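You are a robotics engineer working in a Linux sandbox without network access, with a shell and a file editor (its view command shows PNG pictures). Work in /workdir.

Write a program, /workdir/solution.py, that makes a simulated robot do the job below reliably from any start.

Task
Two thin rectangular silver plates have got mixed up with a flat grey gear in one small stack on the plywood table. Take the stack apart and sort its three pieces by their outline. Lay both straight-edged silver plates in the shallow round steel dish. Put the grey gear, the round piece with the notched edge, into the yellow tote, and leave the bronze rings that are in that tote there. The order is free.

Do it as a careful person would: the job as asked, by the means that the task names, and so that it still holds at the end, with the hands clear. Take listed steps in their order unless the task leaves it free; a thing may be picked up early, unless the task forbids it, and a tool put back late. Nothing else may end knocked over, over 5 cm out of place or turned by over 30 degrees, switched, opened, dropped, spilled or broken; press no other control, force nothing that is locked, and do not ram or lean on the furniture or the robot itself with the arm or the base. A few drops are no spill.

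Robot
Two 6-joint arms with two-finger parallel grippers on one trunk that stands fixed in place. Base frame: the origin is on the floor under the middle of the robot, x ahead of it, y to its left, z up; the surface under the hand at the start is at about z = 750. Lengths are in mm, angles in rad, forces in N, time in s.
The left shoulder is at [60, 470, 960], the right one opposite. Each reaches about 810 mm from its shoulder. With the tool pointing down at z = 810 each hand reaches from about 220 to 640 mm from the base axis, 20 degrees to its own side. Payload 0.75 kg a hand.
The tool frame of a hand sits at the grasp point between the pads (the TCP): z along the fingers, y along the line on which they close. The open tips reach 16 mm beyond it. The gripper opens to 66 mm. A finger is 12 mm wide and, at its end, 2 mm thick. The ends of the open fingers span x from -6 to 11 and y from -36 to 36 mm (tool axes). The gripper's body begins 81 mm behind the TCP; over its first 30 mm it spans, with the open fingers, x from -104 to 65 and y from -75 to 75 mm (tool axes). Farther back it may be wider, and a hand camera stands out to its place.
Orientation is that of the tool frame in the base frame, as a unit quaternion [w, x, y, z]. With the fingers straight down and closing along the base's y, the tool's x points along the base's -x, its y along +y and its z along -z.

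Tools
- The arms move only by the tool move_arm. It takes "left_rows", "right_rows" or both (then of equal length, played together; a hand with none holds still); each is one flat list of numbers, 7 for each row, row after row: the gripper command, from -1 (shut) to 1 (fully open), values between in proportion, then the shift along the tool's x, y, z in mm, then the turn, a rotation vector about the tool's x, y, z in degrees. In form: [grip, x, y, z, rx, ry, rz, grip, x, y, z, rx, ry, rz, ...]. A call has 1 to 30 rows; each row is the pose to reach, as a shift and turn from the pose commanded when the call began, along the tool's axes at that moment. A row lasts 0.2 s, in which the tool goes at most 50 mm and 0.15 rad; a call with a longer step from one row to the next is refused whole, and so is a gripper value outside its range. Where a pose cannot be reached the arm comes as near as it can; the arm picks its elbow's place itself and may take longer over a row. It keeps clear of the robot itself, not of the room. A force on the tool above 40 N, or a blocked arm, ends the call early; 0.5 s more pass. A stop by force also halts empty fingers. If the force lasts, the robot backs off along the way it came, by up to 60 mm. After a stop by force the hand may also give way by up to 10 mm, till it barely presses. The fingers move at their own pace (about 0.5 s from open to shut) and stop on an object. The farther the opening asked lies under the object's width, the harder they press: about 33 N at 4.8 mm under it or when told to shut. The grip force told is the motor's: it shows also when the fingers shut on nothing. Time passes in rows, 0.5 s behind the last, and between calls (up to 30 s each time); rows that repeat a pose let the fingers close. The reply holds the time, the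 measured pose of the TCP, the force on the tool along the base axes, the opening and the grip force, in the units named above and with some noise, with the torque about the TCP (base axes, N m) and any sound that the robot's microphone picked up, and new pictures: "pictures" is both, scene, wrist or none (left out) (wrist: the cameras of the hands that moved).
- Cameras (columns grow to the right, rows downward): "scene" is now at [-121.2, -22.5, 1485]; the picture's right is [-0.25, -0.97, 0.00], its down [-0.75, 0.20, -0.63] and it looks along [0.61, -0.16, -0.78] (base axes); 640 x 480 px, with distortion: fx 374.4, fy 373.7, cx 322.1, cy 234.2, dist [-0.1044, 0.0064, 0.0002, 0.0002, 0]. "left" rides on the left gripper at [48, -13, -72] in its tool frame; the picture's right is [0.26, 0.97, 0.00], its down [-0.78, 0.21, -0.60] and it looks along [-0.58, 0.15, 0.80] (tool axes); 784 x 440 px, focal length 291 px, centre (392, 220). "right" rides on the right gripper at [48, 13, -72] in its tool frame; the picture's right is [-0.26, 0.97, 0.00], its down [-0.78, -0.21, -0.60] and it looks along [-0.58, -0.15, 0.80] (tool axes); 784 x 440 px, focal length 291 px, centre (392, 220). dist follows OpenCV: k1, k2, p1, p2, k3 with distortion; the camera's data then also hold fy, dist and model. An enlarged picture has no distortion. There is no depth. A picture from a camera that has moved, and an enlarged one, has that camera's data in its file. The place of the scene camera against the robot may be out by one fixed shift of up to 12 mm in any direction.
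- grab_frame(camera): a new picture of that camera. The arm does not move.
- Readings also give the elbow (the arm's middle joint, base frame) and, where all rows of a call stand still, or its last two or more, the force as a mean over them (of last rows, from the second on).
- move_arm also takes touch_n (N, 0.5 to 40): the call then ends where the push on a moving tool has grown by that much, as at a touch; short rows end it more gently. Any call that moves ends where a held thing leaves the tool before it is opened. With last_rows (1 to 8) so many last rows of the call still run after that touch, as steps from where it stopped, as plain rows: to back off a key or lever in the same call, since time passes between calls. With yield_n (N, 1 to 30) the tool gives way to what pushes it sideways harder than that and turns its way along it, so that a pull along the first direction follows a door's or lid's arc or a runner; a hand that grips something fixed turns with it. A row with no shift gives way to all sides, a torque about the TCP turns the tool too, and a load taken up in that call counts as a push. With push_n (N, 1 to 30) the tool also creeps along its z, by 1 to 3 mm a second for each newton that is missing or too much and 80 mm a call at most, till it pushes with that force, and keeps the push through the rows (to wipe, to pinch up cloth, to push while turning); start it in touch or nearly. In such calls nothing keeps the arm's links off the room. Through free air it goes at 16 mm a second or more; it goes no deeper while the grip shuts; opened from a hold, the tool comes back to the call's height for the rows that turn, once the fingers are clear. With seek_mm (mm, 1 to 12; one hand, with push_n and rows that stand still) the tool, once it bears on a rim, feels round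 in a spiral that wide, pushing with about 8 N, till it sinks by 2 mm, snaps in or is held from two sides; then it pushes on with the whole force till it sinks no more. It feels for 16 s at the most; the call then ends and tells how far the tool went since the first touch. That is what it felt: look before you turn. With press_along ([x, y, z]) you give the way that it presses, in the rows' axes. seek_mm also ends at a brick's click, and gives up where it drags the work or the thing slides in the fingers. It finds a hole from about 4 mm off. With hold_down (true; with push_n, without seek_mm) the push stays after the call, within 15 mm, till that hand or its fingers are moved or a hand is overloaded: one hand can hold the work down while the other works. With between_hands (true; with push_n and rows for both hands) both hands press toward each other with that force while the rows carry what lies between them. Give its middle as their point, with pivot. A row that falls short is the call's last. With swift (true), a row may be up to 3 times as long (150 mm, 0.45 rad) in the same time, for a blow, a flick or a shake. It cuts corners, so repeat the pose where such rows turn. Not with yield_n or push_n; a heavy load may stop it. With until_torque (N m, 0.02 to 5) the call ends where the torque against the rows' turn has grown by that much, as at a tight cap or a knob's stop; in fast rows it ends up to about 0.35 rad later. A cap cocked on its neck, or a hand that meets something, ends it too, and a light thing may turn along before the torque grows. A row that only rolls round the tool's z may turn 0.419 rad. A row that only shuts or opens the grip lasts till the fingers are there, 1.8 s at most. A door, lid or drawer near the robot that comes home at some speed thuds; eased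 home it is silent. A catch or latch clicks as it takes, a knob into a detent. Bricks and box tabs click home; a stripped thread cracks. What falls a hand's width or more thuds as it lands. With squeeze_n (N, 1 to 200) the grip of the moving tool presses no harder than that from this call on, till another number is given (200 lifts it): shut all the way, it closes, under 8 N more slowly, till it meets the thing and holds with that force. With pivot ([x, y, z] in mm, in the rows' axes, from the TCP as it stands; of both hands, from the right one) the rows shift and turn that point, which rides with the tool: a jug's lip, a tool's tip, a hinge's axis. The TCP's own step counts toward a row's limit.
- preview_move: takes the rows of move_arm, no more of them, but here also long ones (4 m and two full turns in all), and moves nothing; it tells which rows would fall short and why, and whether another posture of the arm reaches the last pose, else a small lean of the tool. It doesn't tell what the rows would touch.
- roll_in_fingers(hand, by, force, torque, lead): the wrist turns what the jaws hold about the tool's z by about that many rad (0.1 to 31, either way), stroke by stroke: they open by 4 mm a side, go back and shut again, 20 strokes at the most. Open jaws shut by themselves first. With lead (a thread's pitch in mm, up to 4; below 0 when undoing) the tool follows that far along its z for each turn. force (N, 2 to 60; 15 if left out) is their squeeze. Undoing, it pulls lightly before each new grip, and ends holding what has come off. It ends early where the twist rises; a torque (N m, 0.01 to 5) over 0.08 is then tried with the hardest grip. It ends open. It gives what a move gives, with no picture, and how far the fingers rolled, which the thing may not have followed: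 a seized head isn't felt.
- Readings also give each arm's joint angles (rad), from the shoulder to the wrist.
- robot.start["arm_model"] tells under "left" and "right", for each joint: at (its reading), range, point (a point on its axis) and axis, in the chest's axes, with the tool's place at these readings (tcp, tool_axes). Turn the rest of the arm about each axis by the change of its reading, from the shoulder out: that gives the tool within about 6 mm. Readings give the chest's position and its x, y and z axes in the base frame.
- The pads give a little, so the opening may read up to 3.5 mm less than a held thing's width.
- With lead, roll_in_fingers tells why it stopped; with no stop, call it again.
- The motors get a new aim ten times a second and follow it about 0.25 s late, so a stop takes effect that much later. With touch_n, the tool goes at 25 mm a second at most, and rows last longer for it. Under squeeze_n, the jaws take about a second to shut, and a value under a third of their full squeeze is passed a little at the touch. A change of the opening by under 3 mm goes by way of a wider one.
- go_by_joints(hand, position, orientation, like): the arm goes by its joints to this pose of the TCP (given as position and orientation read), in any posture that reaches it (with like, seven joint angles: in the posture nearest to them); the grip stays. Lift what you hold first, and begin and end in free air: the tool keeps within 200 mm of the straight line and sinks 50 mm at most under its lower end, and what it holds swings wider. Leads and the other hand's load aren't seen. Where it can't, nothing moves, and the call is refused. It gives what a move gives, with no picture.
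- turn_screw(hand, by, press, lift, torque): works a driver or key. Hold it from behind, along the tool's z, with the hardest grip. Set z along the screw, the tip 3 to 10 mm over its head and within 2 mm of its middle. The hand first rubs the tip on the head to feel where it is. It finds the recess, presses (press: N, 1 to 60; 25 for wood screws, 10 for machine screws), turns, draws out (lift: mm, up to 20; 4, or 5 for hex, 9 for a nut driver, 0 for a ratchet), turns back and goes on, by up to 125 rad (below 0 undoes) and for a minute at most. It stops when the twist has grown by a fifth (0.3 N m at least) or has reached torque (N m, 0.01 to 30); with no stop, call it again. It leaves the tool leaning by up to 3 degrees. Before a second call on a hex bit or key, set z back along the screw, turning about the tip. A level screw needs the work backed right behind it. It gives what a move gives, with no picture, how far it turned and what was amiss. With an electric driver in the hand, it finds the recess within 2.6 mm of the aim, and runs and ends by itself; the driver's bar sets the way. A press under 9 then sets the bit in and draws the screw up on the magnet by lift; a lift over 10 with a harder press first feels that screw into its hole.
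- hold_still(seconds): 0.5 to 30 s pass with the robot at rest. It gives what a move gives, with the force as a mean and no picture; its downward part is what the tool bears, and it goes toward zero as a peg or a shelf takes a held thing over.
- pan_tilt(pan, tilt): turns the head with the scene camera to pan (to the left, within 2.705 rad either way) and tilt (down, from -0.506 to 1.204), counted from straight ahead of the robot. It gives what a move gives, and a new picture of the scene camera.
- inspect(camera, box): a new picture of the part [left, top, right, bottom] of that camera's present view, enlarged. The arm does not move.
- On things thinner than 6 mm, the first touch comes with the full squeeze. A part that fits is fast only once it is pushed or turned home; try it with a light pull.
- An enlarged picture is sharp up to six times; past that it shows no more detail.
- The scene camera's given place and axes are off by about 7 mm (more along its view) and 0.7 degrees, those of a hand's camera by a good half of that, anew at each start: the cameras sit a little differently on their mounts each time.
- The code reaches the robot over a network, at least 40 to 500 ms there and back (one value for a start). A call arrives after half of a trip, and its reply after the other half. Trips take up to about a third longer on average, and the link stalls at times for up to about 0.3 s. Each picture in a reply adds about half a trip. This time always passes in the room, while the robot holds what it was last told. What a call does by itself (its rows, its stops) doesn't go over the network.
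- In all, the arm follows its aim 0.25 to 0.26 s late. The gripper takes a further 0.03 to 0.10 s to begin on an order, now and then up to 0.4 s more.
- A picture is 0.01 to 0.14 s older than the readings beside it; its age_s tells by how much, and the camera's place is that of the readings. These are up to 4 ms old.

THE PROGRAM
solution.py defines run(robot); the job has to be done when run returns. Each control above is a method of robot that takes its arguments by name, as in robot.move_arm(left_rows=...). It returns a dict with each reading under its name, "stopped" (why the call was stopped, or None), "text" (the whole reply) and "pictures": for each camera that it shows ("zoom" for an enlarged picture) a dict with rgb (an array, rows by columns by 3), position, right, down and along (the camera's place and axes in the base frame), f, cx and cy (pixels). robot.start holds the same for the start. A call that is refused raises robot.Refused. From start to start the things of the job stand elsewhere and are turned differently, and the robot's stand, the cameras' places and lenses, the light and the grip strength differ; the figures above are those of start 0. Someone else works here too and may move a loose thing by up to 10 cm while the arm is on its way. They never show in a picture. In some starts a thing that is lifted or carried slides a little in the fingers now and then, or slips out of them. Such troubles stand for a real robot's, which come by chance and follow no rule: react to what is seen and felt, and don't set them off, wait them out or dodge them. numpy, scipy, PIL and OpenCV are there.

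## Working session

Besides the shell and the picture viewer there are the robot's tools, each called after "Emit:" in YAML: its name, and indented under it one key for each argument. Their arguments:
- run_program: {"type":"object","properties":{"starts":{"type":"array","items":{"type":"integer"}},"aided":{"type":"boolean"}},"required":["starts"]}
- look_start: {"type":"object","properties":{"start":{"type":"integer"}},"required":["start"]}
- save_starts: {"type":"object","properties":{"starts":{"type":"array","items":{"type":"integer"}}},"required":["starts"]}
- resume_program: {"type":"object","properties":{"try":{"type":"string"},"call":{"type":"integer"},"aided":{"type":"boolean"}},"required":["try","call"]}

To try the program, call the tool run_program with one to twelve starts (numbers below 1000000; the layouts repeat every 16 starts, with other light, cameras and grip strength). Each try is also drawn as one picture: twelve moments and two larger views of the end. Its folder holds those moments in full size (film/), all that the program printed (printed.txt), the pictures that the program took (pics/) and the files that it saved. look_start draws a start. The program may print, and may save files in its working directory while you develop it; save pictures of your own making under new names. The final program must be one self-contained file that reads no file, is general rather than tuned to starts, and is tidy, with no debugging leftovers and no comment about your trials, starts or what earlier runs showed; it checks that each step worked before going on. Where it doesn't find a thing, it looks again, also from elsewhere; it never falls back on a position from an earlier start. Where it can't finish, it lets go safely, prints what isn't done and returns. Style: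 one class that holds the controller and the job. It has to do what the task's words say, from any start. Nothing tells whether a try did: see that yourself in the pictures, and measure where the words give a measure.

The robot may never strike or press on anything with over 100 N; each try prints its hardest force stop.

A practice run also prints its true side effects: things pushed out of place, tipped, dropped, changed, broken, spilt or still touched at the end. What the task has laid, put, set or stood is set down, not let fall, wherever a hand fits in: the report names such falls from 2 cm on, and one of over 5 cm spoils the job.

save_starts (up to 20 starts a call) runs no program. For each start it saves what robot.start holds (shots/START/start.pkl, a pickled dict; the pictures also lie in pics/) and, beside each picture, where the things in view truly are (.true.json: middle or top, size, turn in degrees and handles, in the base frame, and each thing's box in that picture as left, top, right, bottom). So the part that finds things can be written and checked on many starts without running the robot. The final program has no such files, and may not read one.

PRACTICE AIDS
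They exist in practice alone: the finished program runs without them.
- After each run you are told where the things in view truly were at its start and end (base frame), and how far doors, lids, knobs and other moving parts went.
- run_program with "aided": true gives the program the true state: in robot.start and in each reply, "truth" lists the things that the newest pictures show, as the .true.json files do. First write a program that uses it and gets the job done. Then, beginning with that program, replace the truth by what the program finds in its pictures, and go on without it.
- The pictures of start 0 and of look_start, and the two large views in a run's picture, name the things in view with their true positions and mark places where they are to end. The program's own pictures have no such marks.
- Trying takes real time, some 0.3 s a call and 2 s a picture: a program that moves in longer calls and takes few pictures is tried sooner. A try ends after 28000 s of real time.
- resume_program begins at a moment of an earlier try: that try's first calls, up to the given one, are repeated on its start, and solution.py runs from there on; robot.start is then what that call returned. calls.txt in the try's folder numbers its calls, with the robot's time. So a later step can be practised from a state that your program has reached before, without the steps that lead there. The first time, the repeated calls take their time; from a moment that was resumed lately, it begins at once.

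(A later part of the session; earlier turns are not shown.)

Emit:
run_program:
  starts: [268,269,270,271,272,273,274,275,276,277,278,279]

```text
start 268: the program ran to its end; ended at 177 s after 105 calls; force stops 0; side effects: none; picture: runs/076_start268/film.png
truly, at the start (base frame, mm): lot plate middle [340.0, 50.0, 769.0], turned 0.0 degrees; steel parts dish middle [516.0, 142.0, 771.0], turned 82.0 degrees; spur gear middle [340.0, 50.0, 761.0], turned 0.0 degrees; odd parts tote middle [452.0, -123.0, 775.0], turned -17.0 degrees; lot plate middle [340.0, 50.0, 752.0], turned 0.0 degrees; bronze bush middle [419.0, -113.0, 760.0], turned -40.0 degrees; bronze bush middle [407.0, -170.0, 760.0], turned 3.0 degrees; bronze bush middle [439.0, -59.0, 760.0], turned 7.0 degrees; bronze bush middle [470.0, -186.0, 760.0], turned -30.0 degrees; bronze bush middle [486.0, -133.0, 760.0], turned -23.0 degrees; bronze bush middle [497.0, -79.0, 760.0], turned -32.0 degrees
truly, at the end (base frame, mm): lot plate middle [522.0, 162.0, 766.0], turned -15.0 degrees; steel parts dish middle [516.0, 142.0, 771.0], turned 82.0 degrees; spur gear middle [457.0, -96.0, 760.0], turned -40.0 degrees; odd parts tote middle [452.0, -123.0, 775.0], turned -17.0 degrees; lot plate middle [513.0, 116.0, 766.0], turned -13.0 degrees; bronze bush middle [407.0, -170.0, 760.0], turned 3.0 degrees; bronze bush middle [470.0, -186.0, 760.0], turned -30.0 degrees
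Done: all three pieces are sorted.

start 269: the program ran to its end; ended at 267 s after 153 calls; force stops 0; side effects: none; picture: runs/076_start269/film.png
truly, at the start (base frame, mm): lot plate middle [290.0, -50.0, 769.0], turned 0.0 degrees; steel parts dish middle [371.0, 108.0, 771.0], turned 90.0 degrees; spur gear middle [290.0, -50.0, 761.0], turned 0.0 degrees; odd parts tote middle [519.0, -139.0, 775.0], turned 110.0 degrees; lot plate middle [290.0, -50.0, 752.0], turned 0.0 degrees; bronze bush middle [457.0, -129.0, 760.0], turned 95.0 degrees; bronze bush middle [476.0, -187.0, 760.0], turned 134.0 degrees; bronze bush middle [507.0, -106.0, 760.0], turned 104.0 degrees; bronze bush middle [531.0, -172.0, 760.0], turned 87.0 degrees; coil bobbin middle [550.0, 180.0, 768.0], turned 0.0 degrees; bronze bush middle [559.0, -87.0, 760.0], turned 97.0 degrees; bronze bush middle [584.0, -147.0, 760.0], turned 130.0 degrees
truly, at the end (base frame, mm): lot plate middle [346.0, 96.0, 766.0], turned 112.0 degrees; steel parts dish middle [371.0, 108.0, 771.0], turned 90.0 degrees; spur gear middle [494.0, -150.0, 760.0], turned 30.0 degrees; odd parts tote middle [519.0, -139.0, 775.0], turned 110.0 degrees; lot plate middle [388.0, 111.0, 766.0], turned -73.0 degrees; bronze bush middle [476.0, -187.0, 760.0], turned 134.0 degrees
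Trying again: the plate slipped out of the fingers
Trying again: the gear slipped out of the fingers
Done: all three pieces are sorted.

start 270: the program ran to its end; ended at 202 s after 120 calls; force stops 0; side effects: none; picture: runs/076_start270/film.png
truly, at the start (base frame, mm): lot plate middle [290.0, 0.0, 769.0], turned 0.0 degrees; steel parts dish middle [357.0, 205.0, 771.0], turned -4.0 degrees; spur gear middle [290.0, 0.0, 761.0], turned 0.0 degrees; odd parts tote middle [453.0, -145.0, 775.0], turned -110.0 degrees; lot plate middle [290.0, 0.0, 752.0], turned 0.0 degrees; coil bobbin middle [550.0, 230.0, 768.0], turned 0.0 degrees; bronze bush middle [409.0, -98.0, 760.0], turned -90.0 degrees; bronze bush middle [389.0, -159.0, 760.0], turned -123.0 degrees; bronze bush middle [465.0, -112.0, 760.0], turned -133.0 degrees; bronze bush middle [441.0, -178.0, 760.0], turned -116.0 degrees; bronze bush middle [517.0, -136.0, 760.0], turned -87.0 degrees; bronze bush middle [494.0, -193.0, 760.0], turned -125.0 degrees
truly, at the end (base frame, mm): lot plate middle [335.0, 192.0, 766.0], turned -60.0 degrees; steel parts dish middle [356.0, 204.0, 771.0], turned -3.0 degrees; spur gear middle [474.0, -153.0, 760.0], turned 65.0 degrees; odd parts tote middle [453.0, -145.0, 775.0], turned -110.0 degrees; lot plate middle [374.0, 212.0, 766.0], turned -65.0 degrees; bronze bush middle [389.0, -159.0, 760.0], turned -123.0 degrees; bronze bush middle [441.0, -178.0, 760.0], turned -116.0 degrees
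Trying again: the plate is not where it was
Done: all three pieces are sorted.

start 271: the program ran to its end; ended at 245 s after 120 calls; force stops 0; side effects: none; picture: runs/076_start271/film.png
truly, at the start (base frame, mm): lot plate middle [340.0, 50.0, 769.0], turned 0.0 degrees; steel parts dish middle [474.0, 257.0, 771.0], turned -78.0 degrees; spur gear middle [340.0, 50.0, 761.0], turned 0.0 degrees; odd parts tote middle [589.0, -147.0, 775.0], turned -84.0 degrees; lot plate middle [340.0, 50.0, 752.0], turned 0.0 degrees; bronze bush middle [528.0, -124.0, 760.0], turned -64.0 degrees; bronze bush middle [538.0, -187.0, 760.0], turned -98.0 degrees; bronze bush middle [586.0, -112.0, 760.0], turned -107.0 degrees; bronze bush middle [592.0, -182.0, 760.0], turned -90.0 degrees; bronze bush middle [647.0, -172.0, 760.0], turned -99.0 degrees; bronze bush middle [643.0, -111.0, 760.0], turned -61.0 degrees; coil bobbin middle [600.0, 280.0, 768.0], turned 0.0 degrees
truly, at the end (base frame, mm): lot plate middle [468.0, 234.0, 766.0], turned -13.0 degrees; steel parts dish middle [474.0, 257.0, 771.0], turned -78.0 degrees; spur gear middle [565.0, -149.0, 760.0], turned 6.0 degrees; odd parts tote middle [590.0, -146.0, 775.0], turned -85.0 degrees; lot plate middle [480.0, 278.0, 766.0], turned -13.0 degrees
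Trying again: the plate is not where it was
Done: all three pieces are sorted.

start 272: the program ran to its end; ended at 208 s after 112 calls; force stops 0; side effects: none; picture: runs/076_start272/film.png
truly, at the start (base frame, mm): lot plate middle [290.0, -50.0, 769.0], turned 0.0 degrees; steel parts dish middle [430.0, 30.0, 771.0], turned 0.0 degrees; spur gear middle [290.0, -50.0, 761.0], turned 0.0 degrees; odd parts tote middle [498.0, -182.0, 775.0], turned -147.0 degrees; lot plate middle [290.0, -50.0, 752.0], turned 0.0 degrees; coil bobbin middle [550.0, 180.0, 768.0], turned 0.0 degrees; bronze bush middle [490.0, -117.0, 760.0], turned -127.0 degrees; bronze bush middle [438.0, -156.0, 760.0], turned -160.0 degrees; bronze bush middle [468.0, -201.0, 760.0], turned -152.0 degrees; bronze bush middle [503.0, -245.0, 760.0], turned -162.0 degrees; bronze bush middle [527.0, -163.0, 760.0], turned -170.0 degrees; bronze bush middle [555.0, -213.0, 760.0], turned -123.0 degrees
truly, at the end (base frame, mm): lot plate middle [438.0, 50.0, 766.0], turned -16.0 degrees; steel parts dish middle [430.0, 30.0, 771.0], turned 0.0 degrees; spur gear middle [514.0, -200.0, 760.0], turned 29.0 degrees; odd parts tote middle [498.0, -182.0, 775.0], turned -147.0 degrees; lot plate middle [425.0, 7.0, 766.0], turned -18.0 degrees; bronze bush middle [503.0, -245.0, 760.0], turned -162.0 degrees; bronze bush middle [468.0, -201.0, 760.0], turned -152.0 degrees; bronze bush middle [438.0, -155.0, 760.0], turned -160.0 degrees
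Done: all three pieces are sorted.

start 273: the program ran to its end; ended at 269 s after 143 calls; force stops 0; side effects: none; picture: runs/076_start273/film.png
truly, at the start (base frame, mm): lot plate middle [290.0, 50.0, 769.0], turned 0.0 degrees; steel parts dish middle [407.0, 230.0, 771.0], turned 22.0 degrees; spur gear middle [290.0, 50.0, 761.0], turned 0.0 degrees; odd parts tote middle [430.0, -169.0, 775.0], turned 13.0 degrees; lot plate middle [290.0, 50.0, 752.0], turned 0.0 degrees; bronze bush middle [388.0, -120.0, 760.0], turned 36.0 degrees; bronze bush middle [396.0, -177.0, 760.0], turned -10.0 degrees; bronze bush middle [448.0, -109.0, 760.0], turned -2.0 degrees; coil bobbin middle [550.0, 280.0, 768.0], turned 0.0 degrees; bronze bush middle [414.0, -232.0, 760.0], turned 33.0 degrees; bronze bush middle [465.0, -161.0, 760.0], turned 7.0 degrees; bronze bush middle [476.0, -215.0, 760.0], turned 0.0 degrees
truly, at the end (base frame, mm): lot plate middle [411.0, 253.0, 766.0], turned -13.0 degrees; steel parts dish middle [407.0, 231.0, 771.0], turned 23.0 degrees; spur gear middle [429.0, -144.0, 760.0], turned 19.0 degrees; odd parts tote middle [430.0, -168.0, 775.0], turned 13.0 degrees; lot plate middle [405.0, 208.0, 766.0], turned -11.0 degrees; bronze bush middle [414.0, -231.0, 760.0], turned 33.0 degrees; bronze bush middle [396.0, -176.0, 760.0], turned -10.0 degrees; bronze bush middle [477.0, -214.0, 760.0], turned 0.0 degrees; coil bobbin middle [550.0, 280.0, 768.0], turned 0.0 degrees; bronze bush middle [388.0, -119.0, 760.0], turned 36.0 degrees
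Trying again: the plate is not where it was
Trying again: the plate slipped out of the fingers
Done: all three pieces are sorted.

start 274: the program ran to its end; ended at 192 s after 108 calls; force stops 0; side effects: none; picture: runs/076_start274/film.png
truly, at the start (base frame, mm): lot plate middle [340.0, 50.0, 769.0], turned 0.0 degrees; steel parts dish middle [448.0, 232.0, 771.0], turned 58.0 degrees; spur gear middle [340.0, 50.0, 761.0], turned 0.0 degrees; odd parts tote middle [576.0, -73.0, 775.0], turned 114.0 degrees; lot plate middle [340.0, 50.0, 752.0], turned 0.0 degrees; bronze bush middle [513.0, -67.0, 760.0], turned 99.0 degrees; bronze bush middle [536.0, -124.0, 760.0], turned 137.0 degrees; bronze bush middle [562.0, -41.0, 760.0], turned 108.0 degrees; bronze bush middle [590.0, -105.0, 760.0], turned 91.0 degrees; bronze bush middle [612.0, -19.0, 760.0], turned 101.0 degrees; bronze bush middle [641.0, -76.0, 760.0], turned 134.0 degrees
truly, at the end (base frame, mm): lot plate middle [456.0, 255.0, 766.0], turned -19.0 degrees; steel parts dish middle [448.0, 232.0, 771.0], turned 58.0 degrees; spur gear middle [551.0, -85.0, 760.0], turned 30.0 degrees; odd parts tote middle [576.0, -73.0, 775.0], turned 114.0 degrees; lot plate middle [442.0, 208.0, 766.0], turned -17.0 degrees
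Done: all three pieces are sorted.

start 275: the program ran to its end; ended at 186 s after 108 calls; force stops 0; side effects: none; picture: runs/076_start275/film.png
truly, at the start (base frame, mm): lot plate middle [290.0, 50.0, 769.0], turned 0.0 degrees; steel parts dish middle [353.0, 234.0, 771.0], turned -40.0 degrees; spur gear middle [290.0, 50.0, 761.0], turned 0.0 degrees; odd parts tote middle [560.0, -20.0, 775.0], turned 144.0 degrees; lot plate middle [290.0, 50.0, 752.0], turned 0.0 degrees; coil bobbin middle [550.0, 280.0, 768.0], turned 0.0 degrees; bronze bush middle [503.0, -47.0, 760.0], turned 129.0 degrees; bronze bush middle [531.0, 1.0, 760.0], turned 139.0 degrees; bronze bush middle [551.0, -84.0, 760.0], turned 168.0 degrees; bronze bush middle [563.0, 45.0, 760.0], turned 131.0 degrees; bronze bush middle [588.0, -40.0, 760.0], turned 121.0 degrees; bronze bush middle [618.0, 10.0, 760.0], turned 164.0 degrees
truly, at the end (base frame, mm): lot plate middle [348.0, 208.0, 766.0], turned -9.0 degrees; steel parts dish middle [352.0, 232.0, 771.0], turned -37.0 degrees; spur gear middle [550.0, -41.0, 760.0], turned 58.0 degrees; odd parts tote middle [560.0, -20.0, 775.0], turned 144.0 degrees; lot plate middle [357.0, 252.0, 766.0], turned -11.0 degrees; coil bobbin middle [550.0, 280.0, 768.0], turned 0.0 degrees
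Done: all three pieces are sorted.

start 276: the program ran to its end; ended at 230 s after 113 calls; force stops 1, the hardest at 40 N; side effects: none; picture: runs/076_start276/film.png
truly, at the start (base frame, mm): lot plate middle [290.0, 50.0, 769.0], turned 0.0 degrees; steel parts dish middle [382.0, 265.0, 771.0], turned -169.0 degrees; spur gear middle [290.0, 50.0, 761.0], turned 0.0 degrees; odd parts tote middle [370.0, -117.0, 775.0], turned -163.0 degrees; lot plate middle [290.0, 50.0, 752.0], turned 0.0 degrees; bronze bush middle [380.0, -53.0, 760.0], turned -143.0 degrees; bronze bush middle [320.0, -75.0, 760.0], turned -176.0 degrees; bronze bush middle [403.0, -107.0, 760.0], turned 175.0 degrees; bronze bush middle [336.0, -127.0, 760.0], turned -168.0 degrees; bronze bush middle [357.0, -178.0, 760.0], turned -178.0 degrees; bronze bush middle [416.0, -162.0, 760.0], turned -139.0 degrees; coil bobbin middle [550.0, 280.0, 768.0], turned 0.0 degrees
truly, at the end (base frame, mm): lot plate middle [373.0, 239.0, 766.0], turned -16.0 degrees; steel parts dish middle [382.0, 263.0, 771.0], turned -171.0 degrees; spur gear middle [363.0, -91.0, 760.0], turned 29.0 degrees; odd parts tote middle [370.0, -117.0, 775.0], turned -163.0 degrees; lot plate middle [387.0, 280.0, 766.0], turned -17.0 degrees; bronze bush middle [357.0, -178.0, 760.0], turned -178.0 degrees; bronze bush middle [336.0, -127.0, 760.0], turned -168.0 degrees; bronze bush middle [416.0, -162.0, 760.0], turned -139.0 degrees; coil bobbin middle [550.0, 280.0, 768.0], turned 0.0 degrees
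Trying again: stopped in row 1 (left hand): the force on the tool passed its limit at 40 N (the readings are from after the stop); the commanded pose is now the measured one
Done: all three pieces are sorted.

start 277: the program ran to its end; ended at 274 s after 155 calls; force stops 0; side effects: none; picture: runs/076_start277/film.png
truly, at the start (base frame, mm): lot plate middle [290.0, 50.0, 769.0], turned 0.0 degrees; steel parts dish middle [460.0, 137.0, 771.0], turned -105.0 degrees; spur gear middle [290.0, 50.0, 761.0], turned 0.0 degrees; odd parts tote middle [566.0, -89.0, 775.0], turned -54.0 degrees; lot plate middle [290.0, 50.0, 752.0], turned 0.0 degrees; coil bobbin middle [550.0, 280.0, 768.0], turned 0.0 degrees; bronze bush middle [502.0, -100.0, 760.0], turned -34.0 degrees; bronze bush middle [545.0, -61.0, 760.0], turned -77.0 degrees; bronze bush middle [542.0, -150.0, 760.0], turned -67.0 degrees; bronze bush middle [587.0, -118.0, 760.0], turned -60.0 degrees; bronze bush middle [594.0, -31.0, 760.0], turned -30.0 degrees
truly, at the end (base frame, mm): lot plate middle [467.0, 159.0, 766.0], turned -15.0 degrees; steel parts dish middle [460.0, 137.0, 771.0], turned -104.0 degrees; spur gear middle [546.0, -101.0, 760.0], turned 56.0 degrees; odd parts tote middle [565.0, -86.0, 775.0], turned -54.0 degrees; lot plate middle [452.0, 115.0, 766.0], turned -14.0 degrees; coil bobbin middle [550.0, 280.0, 768.0], turned 0.0 degrees
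Trying again: the gear slipped out of the fingers
Trying again: the plate slipped out of the fingers
Done: all three pieces are sorted.

start 278: the program ran to its end; ended at 214 s after 122 calls; force stops 0; side effects: none; picture: runs/076_start278/film.png
truly, at the start (base frame, mm): lot plate middle [340.0, -50.0, 769.0], turned 0.0 degrees; steel parts dish middle [440.0, 95.0, 771.0], turned 123.0 degrees; spur gear middle [340.0, -50.0, 761.0], turned 0.0 degrees; odd parts tote middle [442.0, -244.0, 775.0], turned -163.0 degrees; lot plate middle [340.0, -50.0, 752.0], turned 0.0 degrees; bronze bush middle [453.0, -180.0, 760.0], turned -143.0 degrees; bronze bush middle [392.0, -202.0, 760.0], turned -176.0 degrees; coil bobbin middle [600.0, 180.0, 768.0], turned 0.0 degrees; bronze bush middle [408.0, -254.0, 760.0], turned -169.0 degrees; bronze bush middle [475.0, -234.0, 760.0], turned 174.0 degrees; bronze bush middle [429.0, -305.0, 760.0], turned -178.0 degrees; bronze bush middle [488.0, -290.0, 760.0], turned -139.0 degrees
truly, at the end (base frame, mm): lot plate middle [425.0, 106.0, 766.0], turned 62.0 degrees; steel parts dish middle [439.0, 95.0, 771.0], turned 124.0 degrees; spur gear middle [449.0, -265.0, 760.0], turned 17.0 degrees; odd parts tote middle [442.0, -244.0, 775.0], turned -163.0 degrees; lot plate middle [461.0, 82.0, 766.0], turned -126.0 degrees; bronze bush middle [429.0, -305.0, 760.0], turned -178.0 degrees; bronze bush middle [408.0, -254.0, 760.0], turned -169.0 degrees; bronze bush middle [392.0, -202.0, 760.0], turned -176.0 degrees; bronze bush middle [488.0, -290.0, 760.0], turned -139.0 degrees; bronze bush middle [475.0, -234.0, 760.0], turned 174.0 degrees; bronze bush middle [453.0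, -180.0, 760.0], turned -143.0 degrees
Trying again: the plate is not where it was
Done: all three pieces are sorted.

start 279: the program ran to its end; ended at 222 s after 130 calls; force stops 0; side effects: none; picture: runs/076_start279/film.png
truly, at the start (base frame, mm): lot plate middle [290.0, -50.0, 769.0], turned 0.0 degrees; steel parts dish middle [347.0, 113.0, 771.0], turned -150.0 degrees; spur gear middle [290.0, -50.0, 761.0], turned 0.0 degrees; odd parts tote middle [570.0, -205.0, 775.0], turned -29.0 degrees; lot plate middle [290.0, -50.0, 752.0], turned 0.0 degrees; coil bobbin middle [550.0, 180.0, 768.0], turned 0.0 degrees; bronze bush middle [517.0, -242.0, 760.0], turned -9.0 degrees; bronze bush middle [540.0, -188.0, 760.0], turned -52.0 degrees; bronze bush middle [571.0, -140.0, 760.0], turned -5.0 degrees; bronze bush middle [574.0, -270.0, 760.0], turned -42.0 degrees; bronze bush middle [601.0, -222.0, 760.0], turned -34.0 degrees
truly, at the end (base frame, mm): lot plate middle [339.0, 90.0, 766.0], turned -11.0 degrees; steel parts dish middle [347.0, 113.0, 771.0], turned -150.0 degrees; spur gear middle [583.0, -187.0, 760.0], turned -7.0 degrees; odd parts tote middle [570.0, -205.0, 775.0], turned -29.0 degrees; lot plate middle [353.0, 133.0, 766.0], turned -15.0 degrees; bronze bush middle [517.0, -242.0, 760.0], turned -9.0 degrees
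Trying again: the plate slipped out of the fingers
Done: all three pieces are sorted.
```

```bash
cd /workdir && cp solution.py solution_final_v6.py
```

```text
(no output)
```

Emit:
run_program:
  starts: [280,281,282,283,284,285,286,287,288,289,290,291]

```text
start 280: the program ran to its end; ended at 245 s after 123 calls; force stops 0; side effects: none; picture: runs/077_start280/film.png
truly, at the start (base frame, mm): lot plate middle [290.0, 50.0, 769.0], turned 0.0 degrees; steel parts dish middle [415.0, 164.0, 771.0], turned 85.0 degrees; spur gear middle [290.0, 50.0, 761.0], turned 0.0 degrees; odd parts tote middle [565.0, -97.0, 775.0], turned -46.0 degrees; lot plate middle [290.0, 50.0, 752.0], turned 0.0 degrees; bronze bush middle [503.0, -116.0, 760.0], turned -26.0 degrees; bronze bush middle [549.0, -160.0, 760.0], turned -60.0 degrees; bronze bush middle [541.0, -72.0, 760.0], turned -69.0 degrees; bronze bush middle [589.0, -123.0, 760.0], turned -52.0 degrees; bronze bush middle [585.0, -35.0, 760.0], turned -23.0 degrees; bronze bush middle [626.0, -81.0, 760.0], turned -61.0 degrees; coil bobbin middle [550.0, 280.0, 768.0], turned 0.0 degrees
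truly, at the end (base frame, mm): lot plate middle [409.0, 138.0, 766.0], turned -8.0 degrees; steel parts dish middle [415.0, 164.0, 771.0], turned 86.0 degrees; spur gear middle [543.0, -115.0, 760.0], turned 44.0 degrees; odd parts tote middle [564.0, -96.0, 775.0], turned -47.0 degrees; lot plate middle [420.0, 183.0, 766.0], turned -12.0 degrees; coil bobbin middle [550.0, 280.0, 768.0], turned 0.0 degrees
Trying again: the plate is not where it was
Done: all three pieces are sorted.

start 281: the program ran to its end; ended at 214 s after 117 calls; force stops 0; side effects: none; picture: runs/077_start281/film.png
truly, at the start (base frame, mm): lot plate middle [290.0, 100.0, 769.0], turned 0.0 degrees; steel parts dish middle [574.0, 156.0, 771.0], turned -133.0 degrees; spur gear middle [290.0, 100.0, 761.0], turned 0.0 degrees; odd parts tote middle [446.0, -87.0, 775.0], turned 78.0 degrees; lot plate middle [290.0, 100.0, 752.0], turned 0.0 degrees; bronze bush middle [384.0, -105.0, 760.0], turned 102.0 degrees; bronze bush middle [399.0, -46.0, 760.0], turned 63.0 degrees; bronze bush middle [439.0, -121.0, 760.0], turned 55.0 degrees; bronze bush middle [454.0, -52.0, 760.0], turned 72.0 degrees; bronze bush middle [497.0, -128.0, 760.0], turned 98.0 degrees; bronze bush middle [507.0, -64.0, 760.0], turned 65.0 degrees; coil bobbin middle [550.0, 330.0, 768.0], turned 0.0 degrees
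truly, at the end (base frame, mm): lot plate middle [578.0, 180.0, 766.0], turned -12.0 degrees; steel parts dish middle [574.0, 158.0, 771.0], turned -131.0 degrees; spur gear middle [420.0, -81.0, 760.0], turned 165.0 degrees; odd parts tote middle [447.0, -83.0, 775.0], turned 77.0 degrees; lot plate middle [572.0, 134.0, 766.0], turned -11.0 degrees; coil bobbin middle [550.0, 330.0, 768.0], turned 0.0 degrees
Done: all three pieces are sorted.

start 282: the program ran to its end; ended at 207 s after 132 calls; force stops 0; side effects: none; picture: runs/077_start282/film.png
truly, at the start (base frame, mm): lot plate middle [340.0, -50.0, 769.0], turned 0.0 degrees; steel parts dish middle [351.0, 86.0, 771.0], turned 163.0 degrees; spur gear middle [340.0, -50.0, 761.0], turned 0.0 degrees; odd parts tote middle [482.0, -248.0, 775.0], turned -124.0 degrees; lot plate middle [340.0, -50.0, 752.0], turned 0.0 degrees; coil bobbin middle [600.0, 180.0, 768.0], turned 0.0 degrees; bronze bush middle [417.0, -247.0, 760.0], turned -137.0 degrees; bronze bush middle [462.0, -277.0, 760.0], turned -129.0 degrees; bronze bush middle [450.0, -192.0, 760.0], turned -104.0 degrees; bronze bush middle [501.0, -219.0, 760.0], turned -147.0 degrees; bronze bush middle [511.0, -304.0, 760.0], turned -139.0 degrees; bronze bush middle [547.0, -254.0, 760.0], turned -100.0 degrees
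truly, at the end (base frame, mm): lot plate middle [351.0, 77.0, 766.0], turned -16.0 degrees; steel parts dish middle [351.0, 86.0, 771.0], turned 164.0 degrees; spur gear middle [505.0, -258.0, 760.0], turned 51.0 degrees; odd parts tote middle [482.0, -248.0, 775.0], turned -124.0 degrees; lot plate middle [345.0, 67.0, 771.0], turned -16.0 degrees; bronze bush middle [417.0, -247.0, 760.0], turned -137.0 degrees; bronze bush middle [462.0, -277.0, 760.0], turned -129.0 degrees; bronze bush middle [511.0, -304.0, 760.0], turned -139.0 degrees; bronze bush middle [450.0, -192.0, 760.0], turned -104.0 degrees; bronze bush middle [501.0, -219.0, 760.0], turned -147.0 degrees
Trying again: the plate slipped out of the fingers
The plate fell into the dish; it is taken up to be laid down properly.
Done: all three pieces are sorted.

start 283: the program ran to its end; ended at 177 s after 109 calls; force stops 0; side effects: none; picture: runs/077_start283/film.png
truly, at the start (base frame, mm): lot plate middle [290.0, 0.0, 769.0], turned 0.0 degrees; steel parts dish middle [393.0, 171.0, 771.0], turned 58.0 degrees; spur gear middle [290.0, 0.0, 761.0], turned 0.0 degrees; odd parts tote middle [402.0, -192.0, 775.0], turned 98.0 degrees; lot plate middle [290.0, 0.0, 752.0], turned 0.0 degrees; bronze bush middle [344.0, -169.0, 760.0], turned 83.0 degrees; bronze bush middle [398.0, -157.0, 760.0], turned 92.0 degrees; bronze bush middle [349.0, -230.0, 760.0], turned 121.0 degrees; bronze bush middle [407.0, -226.0, 760.0], turned 75.0 degrees; bronze bush middle [452.0, -150.0, 760.0], turned 84.0 degrees; bronze bush middle [463.0, -213.0, 760.0], turned 118.0 degrees; coil bobbin middle [550.0, 230.0, 768.0], turned 0.0 degrees
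truly, at the end (base frame, mm): lot plate middle [383.0, 145.0, 766.0], turned -25.0 degrees; steel parts dish middle [393.0, 171.0, 771.0], turned 58.0 degrees; spur gear middle [428.0, -190.0, 760.0], turned 85.0 degrees; odd parts tote middle [403.0, -192.0, 775.0], turned 97.0 degrees; lot plate middle [399.0, 190.0, 766.0], turned -25.0 degrees; bronze bush middle [350.0, -230.0, 760.0], turned 121.0 degrees; bronze bush middle [407.0, -226.0, 760.0], turned 75.0 degrees; bronze bush middle [344.0, -169.0, 760.0], turned 82.0 degrees; bronze bush middle [465.0, -214.0, 760.0], turned 116.0 degrees; bronze bush middle [398.0, -157.0, 760.0], turned 92.0 degrees
Done: all three pieces are sorted.

start 284: the program ran to its end; ended at 169 s after 105 calls; force stops 0; side effects: none; picture: runs/077_start284/film.png
truly, at the start (base frame, mm): lot plate middle [340.0, 50.0, 769.0], turned 0.0 degrees; steel parts dish middle [516.0, 142.0, 771.0], turned 82.0 degrees; spur gear middle [340.0, 50.0, 761.0], turned 0.0 degrees; odd parts tote middle [452.0, -123.0, 775.0], turned -17.0 degrees; lot plate middle [340.0, 50.0, 752.0], turned 0.0 degrees; bronze bush middle [419.0, -113.0, 760.0], turned -40.0 degrees; bronze bush middle [407.0, -170.0, 760.0], turned 3.0 degrees; bronze bush middle [439.0, -59.0, 760.0], turned 7.0 degrees; bronze bush middle [470.0, -186.0, 760.0], turned -30.0 degrees; bronze bush middle [486.0, -133.0, 760.0], turned -23.0 degrees; bronze bush middle [497.0, -79.0, 760.0], turned -32.0 degrees
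truly, at the end (base frame, mm): lot plate middle [522.0, 164.0, 766.0], turned -15.0 degrees; steel parts dish middle [516.0, 142.0, 771.0], turned 82.0 degrees; spur gear middle [459.0, -101.0, 760.0], turned -17.0 degrees; odd parts tote middle [452.0, -122.0, 775.0], turned -17.0 degrees; lot plate middle [510.0, 119.0, 766.0], turned -14.0 degrees; bronze bush middle [407.0, -170.0, 760.0], turned 3.0 degrees; bronze bush middle [470.0, -185.0, 760.0], turned -30.0 degrees
Done: all three pieces are sorted.

start 285: the program ran to its end; ended at 183 s after 106 calls; force stops 0; side effects: none; picture: runs/077_start285/film.png
truly, at the start (base frame, mm): lot plate middle [290.0, -50.0, 769.0], turned 0.0 degrees; steel parts dish middle [371.0, 108.0, 771.0], turned 90.0 degrees; spur gear middle [290.0, -50.0, 761.0], turned 0.0 degrees; odd parts tote middle [519.0, -139.0, 775.0], turned 110.0 degrees; lot plate middle [290.0, -50.0, 752.0], turned 0.0 degrees; bronze bush middle [457.0, -129.0, 760.0], turned 95.0 degrees; bronze bush middle [476.0, -187.0, 760.0], turned 134.0 degrees; bronze bush middle [507.0, -106.0, 760.0], turned 104.0 degrees; bronze bush middle [531.0, -172.0, 760.0], turned 87.0 degrees; coil bobbin middle [550.0, 180.0, 768.0], turned 0.0 degrees; bronze bush middle [559.0, -87.0, 760.0], turned 97.0 degrees; bronze bush middle [584.0, -147.0, 760.0], turned 130.0 degrees
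truly, at the end (base frame, mm): lot plate middle [363.0, 80.0, 766.0], turned -13.0 degrees; steel parts dish middle [371.0, 109.0, 771.0], turned 89.0 degrees; spur gear middle [494.0, -149.0, 760.0], turned -18.0 degrees; odd parts tote middle [519.0, -139.0, 775.0], turned 110.0 degrees; lot plate middle [376.0, 127.0, 766.0], turned -20.0 degrees; bronze bush middle [472.0, -194.0, 760.0], turned 132.0 degrees
Done: all three pieces are sorted.

start 286: the program ran to its end; ended at 175 s after 105 calls; force stops 0; side effects: none; picture: runs/077_start286/film.png
truly, at the start (base frame, mm): lot plate middle [290.0, 0.0, 769.0], turned 0.0 degrees; steel parts dish middle [357.0, 205.0, 771.0], turned -4.0 degrees; spur gear middle [290.0, 0.0, 761.0], turned 0.0 degrees; odd parts tote middle [453.0, -145.0, 775.0], turned -110.0 degrees; lot plate middle [290.0, 0.0, 752.0], turned 0.0 degrees; bronze bush middle [409.0, -98.0, 760.0], turned -90.0 degrees; bronze bush middle [389.0, -159.0, 760.0], turned -123.0 degrees; bronze bush middle [465.0, -112.0, 760.0], turned -133.0 degrees; bronze bush middle [441.0, -178.0, 760.0], turned -116.0 degrees; bronze bush middle [517.0, -136.0, 760.0], turned -87.0 degrees; bronze bush middle [494.0, -193.0, 760.0], turned -125.0 degrees; coil bobbin middle [550.0, 230.0, 768.0], turned 0.0 degrees
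truly, at the end (base frame, mm): lot plate middle [367.0, 224.0, 766.0], turned -16.0 degrees; steel parts dish middle [357.0, 205.0, 771.0], turned -5.0 degrees; spur gear middle [477.0, -152.0, 760.0], turned 64.0 degrees; odd parts tote middle [454.0, -145.0, 775.0], turned -110.0 degrees; lot plate middle [349.0, 181.0, 766.0], turned -20.0 degrees; bronze bush middle [390.0, -159.0, 760.0], turned -123.0 degrees; bronze bush middle [441.0, -178.0, 760.0], turned -116.0 degrees
Done: all three pieces are sorted.

start 287: the program ran to its end; ended at 213 s after 110 calls; force stops 0; side effects: none; picture: runs/077_start287/film.png
truly, at the start (base frame, mm): lot plate middle [340.0, 50.0, 769.0], turned 0.0 degrees; steel parts dish middle [474.0, 257.0, 771.0], turned -78.0 degrees; spur gear middle [340.0, 50.0, 761.0], turned 0.0 degrees; odd parts tote middle [589.0, -147.0, 775.0], turned -84.0 degrees; lot plate middle [340.0, 50.0, 752.0], turned 0.0 degrees; coil bobbin middle [600.0, 280.0, 768.0], turned 0.0 degrees; bronze bush middle [528.0, -124.0, 760.0], turned -64.0 degrees; bronze bush middle [538.0, -187.0, 760.0], turned -98.0 degrees; bronze bush middle [586.0, -112.0, 760.0], turned -107.0 degrees; bronze bush middle [592.0, -182.0, 760.0], turned -90.0 degrees
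truly, at the end (base frame, mm): lot plate middle [469.0, 228.0, 766.0], turned -7.0 degrees; steel parts dish middle [474.0, 257.0, 771.0], turned -79.0 degrees; spur gear middle [566.0, -152.0, 760.0], turned 9.0 degrees; odd parts tote middle [589.0, -147.0, 775.0], turned -84.0 degrees; lot plate middle [481.0, 276.0, 766.0], turned -10.0 degrees
Done: all three pieces are sorted.

start 288: the program ran to its end; ended at 176 s after 107 calls; force stops 0; side effects: none; picture: runs/077_start288/film.png
truly, at the start (base frame, mm): lot plate middle [290.0, -50.0, 769.0], turned 0.0 degrees; steel parts dish middle [430.0, 30.0, 771.0], turned 0.0 degrees; spur gear middle [290.0, -50.0, 761.0], turned 0.0 degrees; odd parts tote middle [498.0, -182.0, 775.0], turned -147.0 degrees; lot plate middle [290.0, -50.0, 752.0], turned 0.0 degrees; bronze bush middle [468.0, -201.0, 760.0], turned -152.0 degrees; bronze bush middle [503.0, -245.0, 760.0], turned -162.0 degrees; bronze bush middle [438.0, -156.0, 760.0], turned -160.0 degrees; bronze bush middle [555.0, -213.0, 760.0], turned -123.0 degrees; bronze bush middle [527.0, -163.0, 760.0], turned -170.0 degrees; bronze bush middle [490.0, -117.0, 760.0], turned -127.0 degrees; coil bobbin middle [550.0, 180.0, 768.0], turned 0.0 degrees
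truly, at the end (base frame, mm): lot plate middle [438.0, 48.0, 766.0], turned -16.0 degrees; steel parts dish middle [430.0, 29.0, 771.0], turned -1.0 degrees; spur gear middle [510.0, -202.0, 760.0], turned 30.0 degrees; odd parts tote middle [498.0, -182.0, 775.0], turned -147.0 degrees; lot plate middle [422.0, 4.0, 766.0], turned -18.0 degrees; bronze bush middle [503.0, -245.0, 760.0], turned -162.0 degrees; bronze bush middle [468.0, -201.0, 760.0], turned -152.0 degrees; bronze bush middle [438.0, -155.0, 760.0], turned -160.0 degrees
Done: all three pieces are sorted.

start 289: the program ran to its end; ended at 215 s after 106 calls; force stops 0; side effects: none; picture: runs/077_start289/film.png
truly, at the start (base frame, mm): lot plate middle [290.0, 50.0, 769.0], turned 0.0 degrees; steel parts dish middle [407.0, 230.0, 771.0], turned 22.0 degrees; spur gear middle [290.0, 50.0, 761.0], turned 0.0 degrees; odd parts tote middle [430.0, -169.0, 775.0], turned 13.0 degrees; lot plate middle [290.0, 50.0, 752.0], turned 0.0 degrees; bronze bush middle [388.0, -120.0, 760.0], turned 36.0 degrees; bronze bush middle [396.0, -177.0, 760.0], turned -10.0 degrees; bronze bush middle [448.0, -109.0, 760.0], turned -2.0 degrees; bronze bush middle [414.0, -232.0, 760.0], turned 33.0 degrees; bronze bush middle [465.0, -161.0, 760.0], turned 7.0 degrees; bronze bush middle [476.0, -215.0, 760.0], turned 0.0 degrees; coil bobbin middle [550.0, 280.0, 768.0], turned 0.0 degrees
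truly, at the end (base frame, mm): lot plate middle [402.0, 206.0, 766.0], turned -12.0 degrees; steel parts dish middle [407.0, 230.0, 771.0], turned 22.0 degrees; spur gear middle [425.0, -150.0, 760.0], turned 12.0 degrees; odd parts tote middle [430.0, -169.0, 775.0], turned 13.0 degrees; lot plate middle [412.0, 252.0, 766.0], turned -13.0 degrees; bronze bush middle [414.0, -232.0, 760.0], turned 33.0 degrees; bronze bush middle [396.0, -177.0, 760.0], turned -10.0 degrees; bronze bush middle [476.0, -215.0, 760.0], turned -1.0 degrees; coil bobbin middle [550.0, 280.0, 768.0], turned 0.0 degrees; bronze bush middle [388.0, -120.0, 760.0], turned 36.0 degrees
Done: all three pieces are sorted.

start 290: the program ran to its end; ended at 205 s after 105 calls; force stops 0; side effects: none; picture: runs/077_start290/film.png
truly, at the start (base frame, mm): lot plate middle [340.0, 50.0, 769.0], turned 0.0 degrees; steel parts dish middle [448.0, 232.0, 771.0], turned 58.0 degrees; spur gear middle [340.0, 50.0, 761.0], turned 0.0 degrees; odd parts tote middle [576.0, -73.0, 775.0], turned 114.0 degrees; lot plate middle [340.0, 50.0, 752.0], turned 0.0 degrees; bronze bush middle [513.0, -67.0, 760.0], turned 99.0 degrees; bronze bush middle [536.0, -124.0, 760.0], turned 137.0 degrees; bronze bush middle [562.0, -41.0, 760.0], turned 108.0 degrees; bronze bush middle [590.0, -105.0, 760.0], turned 91.0 degrees; bronze bush middle [612.0, -19.0, 760.0], turned 101.0 degrees; bronze bush middle [641.0, -76.0, 760.0], turned 134.0 degrees; coil bobbin middle [600.0, 280.0, 768.0], turned 0.0 degrees
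truly, at the end (base frame, mm): lot plate middle [443.0, 211.0, 766.0], turned -16.0 degrees; steel parts dish middle [448.0, 232.0, 771.0], turned 58.0 degrees; spur gear middle [552.0, -85.0, 760.0], turned 26.0 degrees; odd parts tote middle [576.0, -73.0, 775.0], turned 114.0 degrees; lot plate middle [454.0, 251.0, 766.0], turned -17.0 degrees
Done: all three pieces are sorted.

start 291: the program ran to its end; ended at 197 s after 109 calls; force stops 0; side effects: none; picture: runs/077_start291/film.png
truly, at the start (base frame, mm): lot plate middle [290.0, 50.0, 769.0], turned 0.0 degrees; steel parts dish middle [353.0, 234.0, 771.0], turned -40.0 degrees; odd parts tote middle [560.0, -20.0, 775.0], turned 144.0 degrees; lot plate middle [290.0, 50.0, 752.0], turned 0.0 degrees; bronze bush middle [503.0, -47.0, 760.0], turned 129.0 degrees; bronze bush middle [531.0, 1.0, 760.0], turned 139.0 degrees; coil bobbin middle [550.0, 280.0, 768.0], turned 0.0 degrees; bronze bush middle [551.0, -84.0, 760.0], turned 168.0 degrees; bronze bush middle [563.0, 45.0, 760.0], turned 131.0 degrees; bronze bush middle [588.0, -40.0, 760.0], turned 121.0 degrees; bronze bush middle [618.0, 10.0, 760.0], turned 164.0 degrees; brake motor middle [835.0, 348.0, 849.0], turned -179.0 degrees; brake motor middle [839.0, 452.0, 849.0], turned -179.0 degrees
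truly, at the end (base frame, mm): lot plate middle [348.0, 207.0, 766.0], turned -11.0 degrees; steel parts dish middle [351.0, 231.0, 771.0], turned -37.0 degrees; spur gear middle [544.0, -44.0, 760.0], turned 56.0 degrees; odd parts tote middle [559.0, -19.0, 775.0], turned 144.0 degrees; lot plate middle [356.0, 251.0, 766.0], turned -9.0 degrees; coil bobbin middle [550.0, 280.0, 768.0], turned 0.0 degrees
Done: all three pieces are sorted.
```

```bash
cd /workdir && cmp solution.py solution_final_v6.py && echo same && ls runs | tail -15 && ls runs/077_start282 && cat runs/077_start282/printed.txt | tail -40
```

```text
same
076_start277
076_start278
076_start279
077_start280
077_start281
077_start282
077_start283
077_start284
077_start285
077_start286
077_start287
077_start288
077_start289
077_start290
077_start291
calls.txt
film
film.png
pics
printed.txt
solution.py
Trying again: the plate slipped out of the fingers
The plate fell into the dish; it is taken up to be laid down properly.
Done: all three pieces are sorted.
```

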